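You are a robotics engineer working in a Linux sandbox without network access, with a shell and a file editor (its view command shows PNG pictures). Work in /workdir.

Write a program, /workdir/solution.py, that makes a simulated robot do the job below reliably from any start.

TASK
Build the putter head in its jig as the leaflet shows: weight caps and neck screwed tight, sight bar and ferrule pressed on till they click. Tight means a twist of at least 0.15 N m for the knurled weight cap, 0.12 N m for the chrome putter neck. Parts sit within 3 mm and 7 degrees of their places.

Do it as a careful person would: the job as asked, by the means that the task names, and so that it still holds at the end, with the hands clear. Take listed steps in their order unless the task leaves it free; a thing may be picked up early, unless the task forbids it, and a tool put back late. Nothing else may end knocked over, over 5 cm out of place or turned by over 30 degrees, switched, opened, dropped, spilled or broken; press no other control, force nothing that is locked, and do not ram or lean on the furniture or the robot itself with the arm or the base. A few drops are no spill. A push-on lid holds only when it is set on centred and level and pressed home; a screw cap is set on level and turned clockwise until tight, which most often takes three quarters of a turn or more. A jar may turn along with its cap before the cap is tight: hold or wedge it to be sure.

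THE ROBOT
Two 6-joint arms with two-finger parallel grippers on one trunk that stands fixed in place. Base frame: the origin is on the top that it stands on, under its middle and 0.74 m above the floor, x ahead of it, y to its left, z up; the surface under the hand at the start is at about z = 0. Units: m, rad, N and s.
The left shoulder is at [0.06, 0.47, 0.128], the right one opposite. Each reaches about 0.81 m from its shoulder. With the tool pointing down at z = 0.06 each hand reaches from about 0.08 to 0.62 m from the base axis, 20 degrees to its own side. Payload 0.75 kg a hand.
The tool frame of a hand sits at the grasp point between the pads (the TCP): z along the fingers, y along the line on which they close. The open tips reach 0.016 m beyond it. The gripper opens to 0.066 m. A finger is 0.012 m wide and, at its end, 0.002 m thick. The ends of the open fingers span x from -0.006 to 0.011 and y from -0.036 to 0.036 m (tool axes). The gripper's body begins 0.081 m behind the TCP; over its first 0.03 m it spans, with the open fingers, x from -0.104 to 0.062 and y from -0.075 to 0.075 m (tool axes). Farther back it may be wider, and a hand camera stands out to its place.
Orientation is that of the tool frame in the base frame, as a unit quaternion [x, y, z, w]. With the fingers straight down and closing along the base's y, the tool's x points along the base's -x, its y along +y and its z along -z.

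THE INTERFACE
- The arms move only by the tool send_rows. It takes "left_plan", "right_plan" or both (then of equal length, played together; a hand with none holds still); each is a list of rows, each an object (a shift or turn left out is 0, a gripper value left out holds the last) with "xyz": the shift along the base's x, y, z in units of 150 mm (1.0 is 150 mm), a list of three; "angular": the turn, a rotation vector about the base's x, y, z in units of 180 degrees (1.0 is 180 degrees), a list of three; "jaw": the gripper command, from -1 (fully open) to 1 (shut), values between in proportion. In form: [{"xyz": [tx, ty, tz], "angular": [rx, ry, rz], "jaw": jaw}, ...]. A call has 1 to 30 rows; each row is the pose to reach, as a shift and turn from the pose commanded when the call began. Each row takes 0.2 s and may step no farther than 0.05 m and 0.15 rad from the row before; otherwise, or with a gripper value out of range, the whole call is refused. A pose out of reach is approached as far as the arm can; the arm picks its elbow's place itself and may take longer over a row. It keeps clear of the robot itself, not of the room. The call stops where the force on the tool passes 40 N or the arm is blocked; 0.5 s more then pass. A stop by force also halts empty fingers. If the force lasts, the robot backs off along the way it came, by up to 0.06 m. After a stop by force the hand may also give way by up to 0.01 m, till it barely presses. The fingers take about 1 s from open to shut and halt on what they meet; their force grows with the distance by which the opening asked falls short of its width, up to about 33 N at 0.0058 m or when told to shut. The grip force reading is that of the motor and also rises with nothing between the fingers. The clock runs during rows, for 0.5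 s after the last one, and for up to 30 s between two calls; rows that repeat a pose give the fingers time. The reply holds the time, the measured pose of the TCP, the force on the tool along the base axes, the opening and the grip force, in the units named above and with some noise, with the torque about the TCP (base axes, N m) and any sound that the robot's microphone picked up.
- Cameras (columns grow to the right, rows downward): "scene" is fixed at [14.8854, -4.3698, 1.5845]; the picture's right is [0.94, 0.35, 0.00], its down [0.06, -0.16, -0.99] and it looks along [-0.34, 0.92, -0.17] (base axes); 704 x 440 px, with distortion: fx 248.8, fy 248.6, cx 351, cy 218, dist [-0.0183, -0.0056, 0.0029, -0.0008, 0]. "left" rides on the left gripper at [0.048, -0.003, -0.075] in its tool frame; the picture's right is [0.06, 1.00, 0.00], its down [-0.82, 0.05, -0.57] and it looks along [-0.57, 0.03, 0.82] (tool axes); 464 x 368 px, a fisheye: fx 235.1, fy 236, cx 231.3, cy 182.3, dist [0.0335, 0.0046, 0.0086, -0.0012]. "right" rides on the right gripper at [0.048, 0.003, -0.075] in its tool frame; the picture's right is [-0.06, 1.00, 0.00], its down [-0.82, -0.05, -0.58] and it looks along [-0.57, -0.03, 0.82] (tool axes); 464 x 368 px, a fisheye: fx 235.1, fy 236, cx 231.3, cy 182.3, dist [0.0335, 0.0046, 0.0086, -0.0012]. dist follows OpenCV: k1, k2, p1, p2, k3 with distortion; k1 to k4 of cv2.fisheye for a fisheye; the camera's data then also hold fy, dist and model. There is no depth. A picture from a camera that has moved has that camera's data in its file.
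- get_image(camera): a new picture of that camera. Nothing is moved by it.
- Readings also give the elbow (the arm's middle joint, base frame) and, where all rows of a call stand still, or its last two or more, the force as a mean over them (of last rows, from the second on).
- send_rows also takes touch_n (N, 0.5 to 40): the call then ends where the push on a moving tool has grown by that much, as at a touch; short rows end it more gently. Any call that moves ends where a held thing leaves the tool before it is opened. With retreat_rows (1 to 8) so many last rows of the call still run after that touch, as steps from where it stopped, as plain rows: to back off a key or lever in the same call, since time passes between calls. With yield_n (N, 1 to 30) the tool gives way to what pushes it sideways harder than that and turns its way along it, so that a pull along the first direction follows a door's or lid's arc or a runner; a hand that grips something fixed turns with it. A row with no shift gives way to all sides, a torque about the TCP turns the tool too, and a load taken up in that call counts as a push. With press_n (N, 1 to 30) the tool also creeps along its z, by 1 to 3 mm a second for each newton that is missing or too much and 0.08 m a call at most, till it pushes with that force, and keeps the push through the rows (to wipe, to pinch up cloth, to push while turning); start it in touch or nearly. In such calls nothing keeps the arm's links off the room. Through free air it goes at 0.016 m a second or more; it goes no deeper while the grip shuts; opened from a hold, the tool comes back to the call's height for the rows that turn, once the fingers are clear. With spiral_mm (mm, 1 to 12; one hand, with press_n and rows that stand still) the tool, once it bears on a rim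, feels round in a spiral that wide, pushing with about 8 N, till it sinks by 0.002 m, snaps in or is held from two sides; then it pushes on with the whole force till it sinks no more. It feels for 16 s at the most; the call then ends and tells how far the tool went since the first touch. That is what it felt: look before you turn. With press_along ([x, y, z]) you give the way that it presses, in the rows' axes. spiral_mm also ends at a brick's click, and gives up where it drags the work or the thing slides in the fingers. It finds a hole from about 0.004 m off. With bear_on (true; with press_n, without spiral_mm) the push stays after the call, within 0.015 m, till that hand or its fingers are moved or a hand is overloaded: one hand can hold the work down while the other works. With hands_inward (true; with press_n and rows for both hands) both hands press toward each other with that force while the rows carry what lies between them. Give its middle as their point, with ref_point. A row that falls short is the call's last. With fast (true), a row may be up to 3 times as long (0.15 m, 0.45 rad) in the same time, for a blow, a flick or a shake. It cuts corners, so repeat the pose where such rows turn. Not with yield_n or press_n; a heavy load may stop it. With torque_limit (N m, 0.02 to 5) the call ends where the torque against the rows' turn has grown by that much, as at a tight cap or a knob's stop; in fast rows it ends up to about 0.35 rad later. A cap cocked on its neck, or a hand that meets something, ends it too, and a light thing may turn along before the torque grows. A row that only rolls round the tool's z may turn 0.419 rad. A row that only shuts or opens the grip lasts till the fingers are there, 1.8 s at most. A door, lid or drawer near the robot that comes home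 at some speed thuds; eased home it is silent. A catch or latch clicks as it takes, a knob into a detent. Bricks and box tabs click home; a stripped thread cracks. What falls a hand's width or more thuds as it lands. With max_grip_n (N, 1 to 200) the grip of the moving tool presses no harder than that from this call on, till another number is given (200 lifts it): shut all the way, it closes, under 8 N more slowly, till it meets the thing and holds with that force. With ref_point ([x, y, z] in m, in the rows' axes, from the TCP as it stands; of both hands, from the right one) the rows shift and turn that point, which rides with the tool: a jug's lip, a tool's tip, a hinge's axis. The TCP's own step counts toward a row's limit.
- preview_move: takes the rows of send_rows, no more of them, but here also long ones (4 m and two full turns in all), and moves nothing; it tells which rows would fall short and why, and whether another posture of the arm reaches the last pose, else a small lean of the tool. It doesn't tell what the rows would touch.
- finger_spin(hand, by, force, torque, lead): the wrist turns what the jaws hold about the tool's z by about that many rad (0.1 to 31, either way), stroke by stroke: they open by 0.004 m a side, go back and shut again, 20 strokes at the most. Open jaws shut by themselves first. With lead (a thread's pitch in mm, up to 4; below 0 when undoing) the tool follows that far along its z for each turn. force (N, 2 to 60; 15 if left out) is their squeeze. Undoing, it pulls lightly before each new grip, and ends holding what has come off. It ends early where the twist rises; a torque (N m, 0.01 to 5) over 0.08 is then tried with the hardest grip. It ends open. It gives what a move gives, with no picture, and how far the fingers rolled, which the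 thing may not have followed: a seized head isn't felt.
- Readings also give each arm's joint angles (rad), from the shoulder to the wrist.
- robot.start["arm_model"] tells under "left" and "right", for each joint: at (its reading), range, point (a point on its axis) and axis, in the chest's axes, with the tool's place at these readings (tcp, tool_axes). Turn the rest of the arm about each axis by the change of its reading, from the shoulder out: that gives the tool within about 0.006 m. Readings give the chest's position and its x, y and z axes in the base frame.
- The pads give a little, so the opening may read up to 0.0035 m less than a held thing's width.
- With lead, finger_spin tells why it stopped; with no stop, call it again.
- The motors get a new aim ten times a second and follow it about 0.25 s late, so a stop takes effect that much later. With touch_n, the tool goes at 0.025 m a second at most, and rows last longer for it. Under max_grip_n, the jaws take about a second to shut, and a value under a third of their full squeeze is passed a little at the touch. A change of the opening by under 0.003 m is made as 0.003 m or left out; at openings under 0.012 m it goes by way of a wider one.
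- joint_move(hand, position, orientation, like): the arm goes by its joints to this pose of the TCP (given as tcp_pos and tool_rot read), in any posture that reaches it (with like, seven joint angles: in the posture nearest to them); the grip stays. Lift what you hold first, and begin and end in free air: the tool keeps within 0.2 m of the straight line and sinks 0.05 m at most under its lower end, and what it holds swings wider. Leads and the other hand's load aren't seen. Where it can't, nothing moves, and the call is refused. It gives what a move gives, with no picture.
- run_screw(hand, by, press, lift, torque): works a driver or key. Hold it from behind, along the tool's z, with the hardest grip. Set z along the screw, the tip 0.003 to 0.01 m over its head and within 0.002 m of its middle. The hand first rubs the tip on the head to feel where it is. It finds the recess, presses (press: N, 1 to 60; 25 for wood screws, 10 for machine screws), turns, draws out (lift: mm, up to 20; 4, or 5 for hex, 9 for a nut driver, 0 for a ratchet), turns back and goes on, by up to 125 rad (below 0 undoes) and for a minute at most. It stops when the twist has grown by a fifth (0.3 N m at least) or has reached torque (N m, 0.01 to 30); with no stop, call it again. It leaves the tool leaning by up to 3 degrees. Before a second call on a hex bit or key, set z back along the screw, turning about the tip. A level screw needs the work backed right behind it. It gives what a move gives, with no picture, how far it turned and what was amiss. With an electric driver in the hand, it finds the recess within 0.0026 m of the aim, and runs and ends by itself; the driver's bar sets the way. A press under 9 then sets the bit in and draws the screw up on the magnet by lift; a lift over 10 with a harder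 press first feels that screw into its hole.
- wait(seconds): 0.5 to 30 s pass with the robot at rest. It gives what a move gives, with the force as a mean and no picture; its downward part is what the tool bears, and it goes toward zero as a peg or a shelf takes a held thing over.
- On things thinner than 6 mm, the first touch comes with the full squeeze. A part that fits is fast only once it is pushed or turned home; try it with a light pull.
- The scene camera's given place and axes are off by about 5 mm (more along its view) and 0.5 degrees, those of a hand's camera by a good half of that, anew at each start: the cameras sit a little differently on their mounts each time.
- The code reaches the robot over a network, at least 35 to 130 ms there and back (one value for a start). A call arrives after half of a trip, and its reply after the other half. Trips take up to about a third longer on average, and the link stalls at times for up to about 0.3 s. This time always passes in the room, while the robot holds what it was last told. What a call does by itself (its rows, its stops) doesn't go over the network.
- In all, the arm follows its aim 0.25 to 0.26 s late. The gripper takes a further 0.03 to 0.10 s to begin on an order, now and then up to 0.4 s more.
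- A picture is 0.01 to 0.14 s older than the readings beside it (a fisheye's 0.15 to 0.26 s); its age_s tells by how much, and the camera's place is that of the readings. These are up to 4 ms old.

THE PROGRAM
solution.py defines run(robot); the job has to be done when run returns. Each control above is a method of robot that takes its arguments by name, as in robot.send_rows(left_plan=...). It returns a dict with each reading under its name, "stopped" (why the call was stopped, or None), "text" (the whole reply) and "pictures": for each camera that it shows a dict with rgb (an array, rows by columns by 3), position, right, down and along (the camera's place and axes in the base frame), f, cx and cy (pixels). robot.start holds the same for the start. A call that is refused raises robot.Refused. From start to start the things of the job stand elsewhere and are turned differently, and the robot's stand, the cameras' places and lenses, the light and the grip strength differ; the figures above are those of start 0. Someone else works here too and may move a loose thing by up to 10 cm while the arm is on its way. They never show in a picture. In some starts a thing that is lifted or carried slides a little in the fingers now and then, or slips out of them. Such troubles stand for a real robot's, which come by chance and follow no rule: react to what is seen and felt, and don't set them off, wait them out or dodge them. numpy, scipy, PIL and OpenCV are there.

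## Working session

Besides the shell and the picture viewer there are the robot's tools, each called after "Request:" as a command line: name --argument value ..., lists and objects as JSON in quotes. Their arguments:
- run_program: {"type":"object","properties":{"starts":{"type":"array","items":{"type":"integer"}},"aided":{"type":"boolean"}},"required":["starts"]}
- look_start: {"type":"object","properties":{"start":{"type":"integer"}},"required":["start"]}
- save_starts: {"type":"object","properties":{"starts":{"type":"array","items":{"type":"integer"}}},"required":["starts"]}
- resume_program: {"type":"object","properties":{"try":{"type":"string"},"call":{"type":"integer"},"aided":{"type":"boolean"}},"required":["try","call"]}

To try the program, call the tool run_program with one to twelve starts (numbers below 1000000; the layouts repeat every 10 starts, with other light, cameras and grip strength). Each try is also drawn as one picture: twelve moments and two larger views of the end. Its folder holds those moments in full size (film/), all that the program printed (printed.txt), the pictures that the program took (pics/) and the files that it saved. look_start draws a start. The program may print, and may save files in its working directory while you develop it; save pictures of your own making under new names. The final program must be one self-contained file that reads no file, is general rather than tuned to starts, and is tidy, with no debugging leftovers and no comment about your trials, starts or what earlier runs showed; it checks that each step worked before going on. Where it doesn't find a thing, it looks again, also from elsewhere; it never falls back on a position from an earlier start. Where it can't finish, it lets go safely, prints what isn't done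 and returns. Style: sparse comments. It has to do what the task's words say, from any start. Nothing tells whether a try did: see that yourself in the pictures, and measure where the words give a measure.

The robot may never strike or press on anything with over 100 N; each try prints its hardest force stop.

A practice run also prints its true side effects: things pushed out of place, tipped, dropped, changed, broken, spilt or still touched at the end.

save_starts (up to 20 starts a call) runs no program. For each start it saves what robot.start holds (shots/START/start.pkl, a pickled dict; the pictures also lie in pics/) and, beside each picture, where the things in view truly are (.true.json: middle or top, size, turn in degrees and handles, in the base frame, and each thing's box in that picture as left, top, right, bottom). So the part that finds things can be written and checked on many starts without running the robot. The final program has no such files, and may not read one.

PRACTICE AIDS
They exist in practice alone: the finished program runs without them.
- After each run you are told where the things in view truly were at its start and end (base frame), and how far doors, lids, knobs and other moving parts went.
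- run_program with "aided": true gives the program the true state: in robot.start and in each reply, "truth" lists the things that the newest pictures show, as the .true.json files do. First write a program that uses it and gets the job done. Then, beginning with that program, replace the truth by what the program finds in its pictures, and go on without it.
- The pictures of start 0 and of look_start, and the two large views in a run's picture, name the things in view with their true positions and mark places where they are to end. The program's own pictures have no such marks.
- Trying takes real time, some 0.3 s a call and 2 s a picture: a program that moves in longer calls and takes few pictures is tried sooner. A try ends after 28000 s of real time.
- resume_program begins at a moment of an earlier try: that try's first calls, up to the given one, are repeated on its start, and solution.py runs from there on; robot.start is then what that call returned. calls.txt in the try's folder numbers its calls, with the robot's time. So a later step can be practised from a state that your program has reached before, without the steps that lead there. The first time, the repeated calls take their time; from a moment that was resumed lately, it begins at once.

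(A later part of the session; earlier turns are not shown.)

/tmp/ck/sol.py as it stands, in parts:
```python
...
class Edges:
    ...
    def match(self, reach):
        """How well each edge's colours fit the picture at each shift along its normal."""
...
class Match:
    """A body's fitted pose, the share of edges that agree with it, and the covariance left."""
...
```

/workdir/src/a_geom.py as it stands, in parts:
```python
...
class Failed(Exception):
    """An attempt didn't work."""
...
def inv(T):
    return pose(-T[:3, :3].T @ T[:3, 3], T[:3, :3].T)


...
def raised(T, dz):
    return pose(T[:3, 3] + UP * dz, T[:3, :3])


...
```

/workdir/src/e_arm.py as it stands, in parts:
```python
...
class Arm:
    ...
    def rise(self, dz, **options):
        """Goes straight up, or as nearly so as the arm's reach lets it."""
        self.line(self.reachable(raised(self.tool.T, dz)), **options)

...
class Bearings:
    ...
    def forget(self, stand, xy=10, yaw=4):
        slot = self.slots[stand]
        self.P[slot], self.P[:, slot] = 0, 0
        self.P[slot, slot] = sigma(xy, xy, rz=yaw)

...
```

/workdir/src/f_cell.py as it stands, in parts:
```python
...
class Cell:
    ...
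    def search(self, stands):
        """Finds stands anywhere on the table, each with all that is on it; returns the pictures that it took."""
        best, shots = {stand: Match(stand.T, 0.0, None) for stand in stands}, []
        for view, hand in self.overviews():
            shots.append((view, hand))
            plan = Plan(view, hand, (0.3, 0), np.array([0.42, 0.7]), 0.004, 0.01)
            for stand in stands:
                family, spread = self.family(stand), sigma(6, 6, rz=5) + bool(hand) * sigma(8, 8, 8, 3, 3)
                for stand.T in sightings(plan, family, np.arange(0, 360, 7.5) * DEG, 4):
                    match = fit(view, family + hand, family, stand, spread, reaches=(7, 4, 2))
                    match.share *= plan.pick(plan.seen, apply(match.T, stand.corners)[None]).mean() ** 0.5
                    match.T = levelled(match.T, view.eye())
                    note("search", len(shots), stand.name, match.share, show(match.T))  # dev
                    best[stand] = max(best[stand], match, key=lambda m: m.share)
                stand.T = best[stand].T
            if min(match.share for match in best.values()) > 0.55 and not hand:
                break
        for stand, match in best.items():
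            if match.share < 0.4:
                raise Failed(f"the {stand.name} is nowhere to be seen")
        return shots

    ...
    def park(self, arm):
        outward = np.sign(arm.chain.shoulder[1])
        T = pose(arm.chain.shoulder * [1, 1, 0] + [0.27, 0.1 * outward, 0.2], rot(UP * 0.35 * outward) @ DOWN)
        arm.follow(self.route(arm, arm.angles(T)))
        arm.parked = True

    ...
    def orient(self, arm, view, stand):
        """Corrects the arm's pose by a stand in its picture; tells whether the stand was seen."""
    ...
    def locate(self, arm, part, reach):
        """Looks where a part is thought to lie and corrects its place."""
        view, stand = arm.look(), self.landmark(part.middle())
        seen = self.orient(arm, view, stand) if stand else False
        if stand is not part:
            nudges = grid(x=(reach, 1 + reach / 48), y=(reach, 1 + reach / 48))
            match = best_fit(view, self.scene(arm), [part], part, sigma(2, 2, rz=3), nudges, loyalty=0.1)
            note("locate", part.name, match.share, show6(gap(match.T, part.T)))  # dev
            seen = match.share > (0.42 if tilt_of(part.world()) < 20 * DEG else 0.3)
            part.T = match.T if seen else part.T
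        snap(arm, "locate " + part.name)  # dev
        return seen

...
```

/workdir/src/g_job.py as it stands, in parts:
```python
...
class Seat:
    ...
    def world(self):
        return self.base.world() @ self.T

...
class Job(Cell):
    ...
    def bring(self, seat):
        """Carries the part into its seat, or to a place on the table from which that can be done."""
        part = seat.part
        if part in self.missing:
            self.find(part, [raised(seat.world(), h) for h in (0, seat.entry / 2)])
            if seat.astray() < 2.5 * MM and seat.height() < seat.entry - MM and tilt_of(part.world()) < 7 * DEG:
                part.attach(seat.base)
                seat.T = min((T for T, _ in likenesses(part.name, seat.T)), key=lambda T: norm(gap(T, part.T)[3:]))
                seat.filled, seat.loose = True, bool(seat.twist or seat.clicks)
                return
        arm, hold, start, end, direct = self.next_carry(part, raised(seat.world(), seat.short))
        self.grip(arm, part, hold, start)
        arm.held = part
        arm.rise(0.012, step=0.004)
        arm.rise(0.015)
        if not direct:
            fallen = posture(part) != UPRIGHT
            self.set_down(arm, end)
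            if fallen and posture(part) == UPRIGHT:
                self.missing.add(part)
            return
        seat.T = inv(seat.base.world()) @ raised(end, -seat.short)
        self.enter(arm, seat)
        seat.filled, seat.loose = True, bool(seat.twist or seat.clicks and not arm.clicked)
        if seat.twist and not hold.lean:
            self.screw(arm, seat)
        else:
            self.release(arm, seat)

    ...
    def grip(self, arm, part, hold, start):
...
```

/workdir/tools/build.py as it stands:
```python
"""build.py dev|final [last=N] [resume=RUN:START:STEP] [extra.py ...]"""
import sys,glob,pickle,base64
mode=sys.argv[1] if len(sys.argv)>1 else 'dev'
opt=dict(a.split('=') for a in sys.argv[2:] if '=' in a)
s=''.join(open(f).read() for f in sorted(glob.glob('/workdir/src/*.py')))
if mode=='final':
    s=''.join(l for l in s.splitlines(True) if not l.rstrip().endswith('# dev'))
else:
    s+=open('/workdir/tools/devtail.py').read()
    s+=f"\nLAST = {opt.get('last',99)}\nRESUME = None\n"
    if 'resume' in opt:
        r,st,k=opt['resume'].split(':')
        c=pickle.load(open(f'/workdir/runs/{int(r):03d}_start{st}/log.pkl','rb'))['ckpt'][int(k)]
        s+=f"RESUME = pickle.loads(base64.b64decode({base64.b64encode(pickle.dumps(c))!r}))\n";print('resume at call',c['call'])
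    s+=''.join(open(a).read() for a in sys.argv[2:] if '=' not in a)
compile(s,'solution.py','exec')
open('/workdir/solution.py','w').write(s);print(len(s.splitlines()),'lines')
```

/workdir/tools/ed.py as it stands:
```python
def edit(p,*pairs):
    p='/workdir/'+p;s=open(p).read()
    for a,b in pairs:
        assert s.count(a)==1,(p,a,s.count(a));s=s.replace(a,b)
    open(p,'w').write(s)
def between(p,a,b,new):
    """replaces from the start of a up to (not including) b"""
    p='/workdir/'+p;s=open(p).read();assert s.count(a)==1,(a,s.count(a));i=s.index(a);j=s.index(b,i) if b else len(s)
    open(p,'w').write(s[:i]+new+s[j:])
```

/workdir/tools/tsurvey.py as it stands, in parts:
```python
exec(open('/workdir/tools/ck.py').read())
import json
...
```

```bash
cd /workdir && grep -v REPLY runs/016_start0/notes.txt | awk '!/search/ || $(NF-5)>0.4' | cut -c1-200 | head -90
```

```text
#4 search 2 jig 0.89 (372.9 -131.0 0.0 y88.0 t0.0)
#4 search 2 jig 0.63 (371.0 -129.3 0.0 y-92.0 t0.0)
#4 search 2 frame 0.77 (354.8 -314.4 0.0 y100.1 t0.0)
#4 search 2 plate rest 0.89 (302.5 -485.7 0.0 y63.8 t0.0)
#4 search 2 plate rest 0.48 (301.1 -485.2 0.0 y-115.8 t0.0)
#6 search 3 jig 0.90 (375.3 -126.8 0.0 y88.0 t0.0)
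#6 search 3 jig 0.67 (376.2 -127.7 0.0 y-92.0 t0.0)
#6 search 3 frame 0.81 (358.2 -314.3 0.0 y100.2 t0.0)
#6 search 3 peg board 0.53 (450.2 115.0 0.0 y62.5 t0.0)
#6 search 3 peg board 0.51 (453.4 114.3 0.0 y-117.4 t0.0)
#6 search 3 plate rest 0.85 (303.2 -483.9 0.0 y63.7 t0.0)
#6 search 3 plate rest 0.43 (302.8 -483.0 0.0 y-115.9 t0.0)
#8 search 4 jig 0.89 (375.6 -124.7 0.0 y88.0 t0.0)
#8 search 4 jig 0.66 (372.4 -126.2 0.0 y-92.0 t0.0)
#8 search 4 peg board 0.70 (448.5 117.0 0.0 y62.6 t0.0)
#8 search 4 peg board 0.54 (447.7 117.9 0.0 y-117.4 t0.0)
#10 search 5 jig 0.85 (374.0 -129.5 0.0 y87.9 t0.0)
#10 search 5 jig 0.58 (371.5 -131.1 0.0 y-92.2 t0.0)
#10 search 5 frame 0.74 (359.4 -309.5 0.0 y100.0 t0.0)
#10 search 5 peg board 0.45 (447.4 114.2 0.0 y62.4 t0.0)
#10 search 5 plate rest 0.85 (301.8 -485.7 0.0 y63.8 t0.0)
#15 search 6 peg board 0.77 (433.7 122.0 0.0 y64.5 t0.0)
#15 search 6 peg board 0.42 (434.7 121.2 0.0 y-115.5 t0.0)
#17 search 7 jig 0.61 (372.1 -129.4 0.0 y-89.7 t0.0)
#17 search 7 jig 0.83 (368.9 -125.1 0.0 y90.4 t0.0)
#17 search 7 frame 0.80 (361.0 -306.0 0.0 y101.9 t0.0)
#17 search 7 frame 0.43 (370.2 -308.8 0.0 y-78.9 t0.0)
#17 search 7 peg board 0.90 (434.7 121.2 0.0 y64.6 t0.0)
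#17 search 7 peg board 0.52 (436.8 121.3 0.0 y-115.4 t0.0)
#19 search 8 jig 0.57 (369.7 -126.4 0.0 y-90.0 t0.0)
#19 search 8 jig 0.86 (368.7 -125.5 0.0 y90.0 t0.0)
#19 search 8 frame 0.75 (358.1 -303.3 0.0 y101.6 t0.0)
#19 search 8 frame 0.44 (381.2 -304.0 0.0 y-81.0 t0.0)
#19 search 8 peg board 0.85 (432.8 120.0 0.0 y64.5 t0.0)
#19 search 8 peg board 0.47 (435.0 120.3 0.0 y-115.5 t0.0)
#19 search 8 plate rest 0.81 (309.5 -480.3 0.0 y65.2 t0.0)
#19 search 8 plate rest 0.41 (311.4 -479.5 0.0 y-115.8 t0.0)
#21 search 9 jig 0.58 (373.9 -129.5 0.0 y-90.0 t0.0)
#21 search 9 jig 0.78 (366.8 -124.9 0.0 y90.2 t0.0)
#23 camera 0.74
#23 camera 0.61
#23 camera 0.60
#23 camera 0.51
#23 camera 0.85
#23 camera 0.63
#23 camera 0.62
#23 camera 0.70
#23 leaflet (164.0 -158.0 0.0 y91.5 t0.0)
#23 route left 0 63.00 83.00 1 1
#24 route right 0 3.65 18.39 1 1
#26 orient right jig 0.76 [1.13 2.08 2.19 | -0.43 -2.24 1.98] global [1.13 2.08 2.19 | -0.43 -2.24 1.98]
#26 === STEP 0 frame
#26 plan frame (0, 0) right lean 0 w 13.60 True (373.2 -310.6 23.1 y10.2 t0.0) (385.6 -125.9 37.1 y-2.2 t0.0)
#26 route right 0 1.22 17.90 1 1
#28 orient right frame 0.62 [-12.03 -6.89 1.02 | 0.59 -0.48 0.40] global [-12.03 -6.89 1.02 | 0.59 -0.48 0.40]
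#28   truth locate frame (371.9 -308.4 0.0 y100.3 t0.0) true [ 368. -303.   18.] yaw 102.0 tilt 0, est-true [ 3.9 -5.4 -0.9]
#30 orient right frame 0.57 [-0.21 -0.76 -0.03 | 0.27 -0.25 0.02] global [-0.62 -1.02 0.63 | 0.49 -0.45 0.05]
#30   truth locate frame (373.2 -308.4 0.0 y100.7 t0.0) true [ 368. -303.   18.] yaw 102.0 tilt 0, est-true [ 5.2 -5.4 -0.9]
#33  steer 1 0 [-0.29 -0.52 -0.  ] -0.38 [-0.54  0.27 -0.06]
#34 shut 13.50 [ 1.9  1.4 -0.5]
#35 orient right frame 0.50 [-0.38 -0.55 -0.40 | -0.10 -0.15 -0.06] global [-0.59 -0.87 0.03 | 0.15 -0.40 -0.06]
#35   truth locate frame (374.0 -308.4 0.0 y100.9 t0.0) true [ 368. -303.   18.] yaw 102.0 tilt 0, est-true [ 6.  -5.4 -0.9]
#35  in hand vs plan [0.69 -0.10 -1.02 | 0.32 0.66 0.10]
#37 route right 0.03 3.87 15.81 1 1
#39 orient right jig 0.87 [1.09 -0.40 -1.16 | -0.04 -0.01 0.04] global [1.09 -0.40 -1.16 | -0.04 -0.01 0.04]
#39 hold frame 0.50 [-0.10 0.03 0.16 | 0.02 -0.10 -0.03] 13.50
#39   truth over frame (371.2 -125.8 41.1 y88.1 t0.4) true [ 360. -120.   59.] yaw 89.0 tilt 1, est-true [11.1 -5.8 -0.9]
#41 orient right jig 0.83 [0.29 -0.15 0.01 | -0.05 -0.04 0.00] global [0.84 -0.26 -0.74 | -0.09 -0.04 0.02]
#41 hold frame 0.43 [0.03 0.03 0.02 | 0.06 0.03 0.00] 13.50
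#41  slid? 0.44 [0.03 0.06 0.04 | 0.11 0.07 -0.00]
#41   truth over frame (371.0 -125.6 32.1 y87.4 t0.3) true [ 360. -121.   50.] yaw 88.0 tilt 0, est-true [11.1 -4.5 -0.8]
#43 orient right jig 0.82 [-0.41 -0.07 -0.15 | 0.05 -0.04 -0.09] global [0.15 -0.22 -0.69 | -0.02 -0.06 -0.08]
#43 hold frame 0.41 [0.00 0.01 0.00 | 0.04 0.03 0.02] 13.50
#43  slid? 0.41 [0.01 0.02 0.00 | 0.06 0.04 0.02]
#43   truth over frame (371.7 -124.4 25.9 y87.5 t0.2) true [ 361. -119.   43.] yaw 88.0 tilt 0, est-true [10.8 -5.4 -0.1]
#51  steer 8 4 [-1.26 -0.26  0.11] -1.52 [ 0.11 -0.28  0.21]
#52 PROBE frame [0.00 0.00 0.00 | 0.00 0.00 0.00] -> [0.93 0.39 -1.97 | -0.18 0.41 -0.31] [-4.6 -3.3  1.1]
#53  WIGGLE (1, 3) [0.98 -0.57 -3.32 | -0.23 0.77 -0.42] [ 0.2 -0.2  1. ]
#54 descended frame 2.66 [ 3.8  2.3 10.1]
#55  push 8 2.67 [-0.6  0.6  5.2] 13.50
#56  push 13 2.62 [ 1.3  2.8 13.2] 13.50
#61  steer 3 0 [0.5  0.12 0.19] -0.03 [-0.35 -0.04  0.36]
#62 PROBE frame [1.68 -0.07 0.00 | 0.00 0.00 0.00] -> [0.51 -0.19 -4.16 | 0.04 0.15 -0.18] [-4.1 -4.3 -1.1]
#63 descended frame 2.65 [-1.4 -0.3  8.3]
#64  push 8 2.65 [1.5 2.1 5. ] 13.50
#65  push 13 2.47 [ 1.   1.6 10.4] 13.50
#68 orient right jig 0.77 [-0.08 -0.04 -0.15 | 0.03 -0.07 0.08] global [0.03 -0.18 -0.69 | 0.01 -0.12 0.02]
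#68 hold frame 0.41 [0.84 -0.14 -1.39 | 0.11 5.28 -0.07] 13.50
#68  slid? 0.42 [0.89 -0.11 -1.40 | 0.14 5.30 -0.12]
#68   truth over frame (371.4 -124.8 26.7 y87.8 t4.7) true [ 362. -120.   44.] yaw 89.0 tilt 5, est-true [10.8 -4.9 -0.3]
```

```bash
cd /workdir && grep -v REPLY runs/016_start0/notes.txt | awk '!/search/ && !/ rank /' | cut -c1-180 | tail -n +55 | head -80
```

```text
#74 descended frame 3.02 [0.6 1.1 6.6]
#75  push 8 2.87 [2.7 2.8 4.7] 13.50
#76  push 13 2.95 [2.1 1.6 8.2] 13.50
#82  steer 4 4 [2.01 0.96 0.18] 1.30 [ 0.16 -0.26  0.34]
#83 PROBE frame [0.90 1.42 0.00 | 0.00 0.00 0.00] -> [-1.87 -0.21 -4.79 | -0.64 0.59 -0.28] [-5.3 -4.9 -0.5]
#84 descended frame 2.65 [4.3 4.9 2.1]
#85  push 8 2.56 [3.1 3.  6. ] 13.50
#86  push 13 2.64 [-1.1  0.7  9.3] 13.50
#89 orient right jig 0.73 [0.07 0.12 0.20 | -0.06 0.02 -0.05] global [0.10 -0.01 -0.38 | -0.04 -0.09 -0.03]
#89 hold frame 0.41 [0.68 0.00 -1.31 | 0.04 5.65 -0.01] 13.50
#89  slid? 0.41 [0.86 0.07 -1.42 | 0.09 5.44 -0.10]
#89   truth over frame (370.4 -124.4 26.4 y87.2 t5.2) true [ 361. -120.   44.] yaw 88.0 tilt 5, est-true [10.9 -4.5 -0.6]
#94  steer 5 1 [-0.47 -0.26 -0.16] -0.42 [ 0.12  0.07 -0.3 ]
#95 PROBE frame [-0.90 -1.42 0.00 | 0.00 0.00 0.00] -> [-0.76 -1.03 -0.62 | -0.13 0.02 0.28] [-3.4 -3.   3.9]
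#96  WIGGLE (1, 3) [0.45 -1.36 -2.58 | -0.32 0.18 0.10] [-2.3 -3.5  1.5]
#97 descended frame 3.39 [0.5 0.6 8.2]
#98  push 8 3.39 [-0.6  0.2  3.3] 13.50
#99  push 13 3.43 [-0.9 -0.3  8.4] 13.50
#103  steer 2 1 [-0.19  0.08  0.21] -0.51 [-0.16 -0.02  0.4 ]
#104 PROBE frame [-0.78 1.49 0.00 | 0.00 0.00 0.00] -> [-0.49 1.15 -1.13 | 0.01 0.00 -0.32] [-2.8 -3.6  0.8]
#105  WIGGLE (1, 3) [-2.20 0.14 -4.18 | -0.19 0.80 -0.54] [-3.8 -4.7 -1.3]
#106 descended frame 3.71 [ 2.2  1.7 11.5]
#107  push 8 3.71 [3.6 3.8 3.1] 13.50
#108  push 13 3.69 [3.6 2.8 5.4] 13.50
#111 orient right jig 0.66 [-0.25 -0.38 -0.67 | -0.10 0.04 -0.05] global [-0.17 -0.39 -1.00 | -0.13 -0.03 -0.08]
#111 hold frame 0.39 [0.64 0.09 -1.06 | 0.05 5.30 0.05] 13.50
#111  slid? 0.40 [0.74 0.07 -1.12 | -0.00 5.23 0.00]
#111   truth over frame (370.5 -123.4 27.3 y87.4 t4.9) true [ 361. -119.   45.] yaw 88.0 tilt 5, est-true [11.  -4.5 -0.7]
#120  steer 9 1 [-0.18 -0.03 -0.08] 1.06 [ 0.22 -0.25 -0.16]
#121 PROBE frame [0.78 -1.49 0.00 | 0.00 0.00 0.00] -> [0.68 -2.31 -1.21 | -0.49 0.33 0.15] [-1.8 -2.7  1.8]
#122  WIGGLE (1, 3) [1.54 -2.88 -2.76 | -0.66 0.49 0.33] [-0.2 -1.6  0.3]
#123 descended frame 1.82 [5.1 5.1 1.6]
#124  push 8 1.69 [4.7 5.8 0.6] 13.50
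#125  push 13 1.21 [6.2 6.4 3. ] 13.50
#130 orient right jig 0.47 [0.09 0.17 0.56 | 0.01 -0.07 0.07] global [-0.07 -0.13 -0.32 | -0.09 -0.11 0.00]
#130  frame 0.07 (0.9 9.3 14.0 y-1.2 t0.0)
#130 PROUD frame 0.36 [-0.17 -1.22 2.58 | 0.23 0.07 0.40]
#130   truth free frame (371.8 -124.2 14.0 y87.9 t0.0) true [ 364. -121.   32.] yaw 90.0 tilt 0, est-true [ 7.8 -3.2 -0.9]
#130 route right 0 4.19 24.19 2 1
```

```bash
cd /workdir && grep -n "seat.T = " tools/src_v2/g_job.py; cat > /tmp/e4.py <<'E'
import sys;sys.path.insert(0,'/workdir/tools')
from ed import *
edit('src/g_job.py',('''        self.grip(arm, part, hold, start)
        arm.held = part
''','''        if direct:
            seat.T = inv(seat.base.world()) @ raised(end, -seat.short)
        self.grip(arm, part, hold, start)
        arm.held = part
'''),('''            return
        seat.T = inv(seat.base.world()) @ raised(end, -seat.short)
''','''            return
'''))
E
python3 /tmp/e4.py; grep -n "seat.T = " -B6 -A3 tools/src_v2/g_job.py | head -40
```

```text
83:        seat.T = inv(seat.base.world()) @ raised(end, -seat.short)
77-        self.grip(arm, part, hold, start)
78-        arm.held = part
79-        arm.rise(0.012, step=0.004)
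80-        arm.rise(0.015)
81-        if not direct:
82-            return self.set_down(arm, end)
83:        seat.T = inv(seat.base.world()) @ raised(end, -seat.short)
84-        self.enter(arm, seat)
85-        seat.filled, seat.loose = True, bool(seat.twist or seat.clicks and not arm.clicked)
86-        if seat.twist and not hold.lean:
```

```bash
cd /workdir && cat > /tmp/e5.py <<'E'
import sys;sys.path.insert(0,'/workdir/tools')
from ed import *
edit('src/f_cell.py',
('{stand: Match(stand.T, 0.0, None) for stand in stands}','{stand: Match(stand.T, 0.4, None) for stand in stands}'),
('            if match.share < 0.4:\n','            if match.spread is None:\n'),
('''        seen = self.orient(arm, view, stand) if stand else False
        if stand is not part:
''','''        seen = self.orient(arm, view, stand) if stand else False
        if stand in (self.kit.board, self.kit.rest) and not seen and reach > 20:
            arm.rise(0.08)
            self.park(arm)
            self.search([stand])
            self.bearings.forget(stand)
            raise Failed(f"the {stand.name} has been moved")
        if stand is not part:
'''))
E
python3 /tmp/e5.py; python3 tools/build.py dev && python3 tools/fake.py 1 10 2 | tail; grep -c TROUBLE /tmp/fake/notes.txt
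```

```text
2194 lines
frame:24 dampe:25 face :26 brass:26 brass:24 red r:24 red r:24 weigh:59 weigh:59 crown:47 sight:25 neck:46 ferru:25 calls 439 pics 97 cpu 79
Not finished: the sight bar is nowhere to be seen. Not fitted: sight bar, neck, ferrule.
frame:24 dampe:27 face :26 brass:26 brass:23 red r:24 red r:24 weigh:71 weigh:72 crown:27 sight:FAILED calls 508 pics 128 cpu 235
frame:24 dampe:25 face :27 brass:26 brass:24 red r:24 red r:24 weigh:59 weigh:60 crown:49 sight:25 neck:45 ferru:25 calls 442 pics 97 cpu 76
4
```

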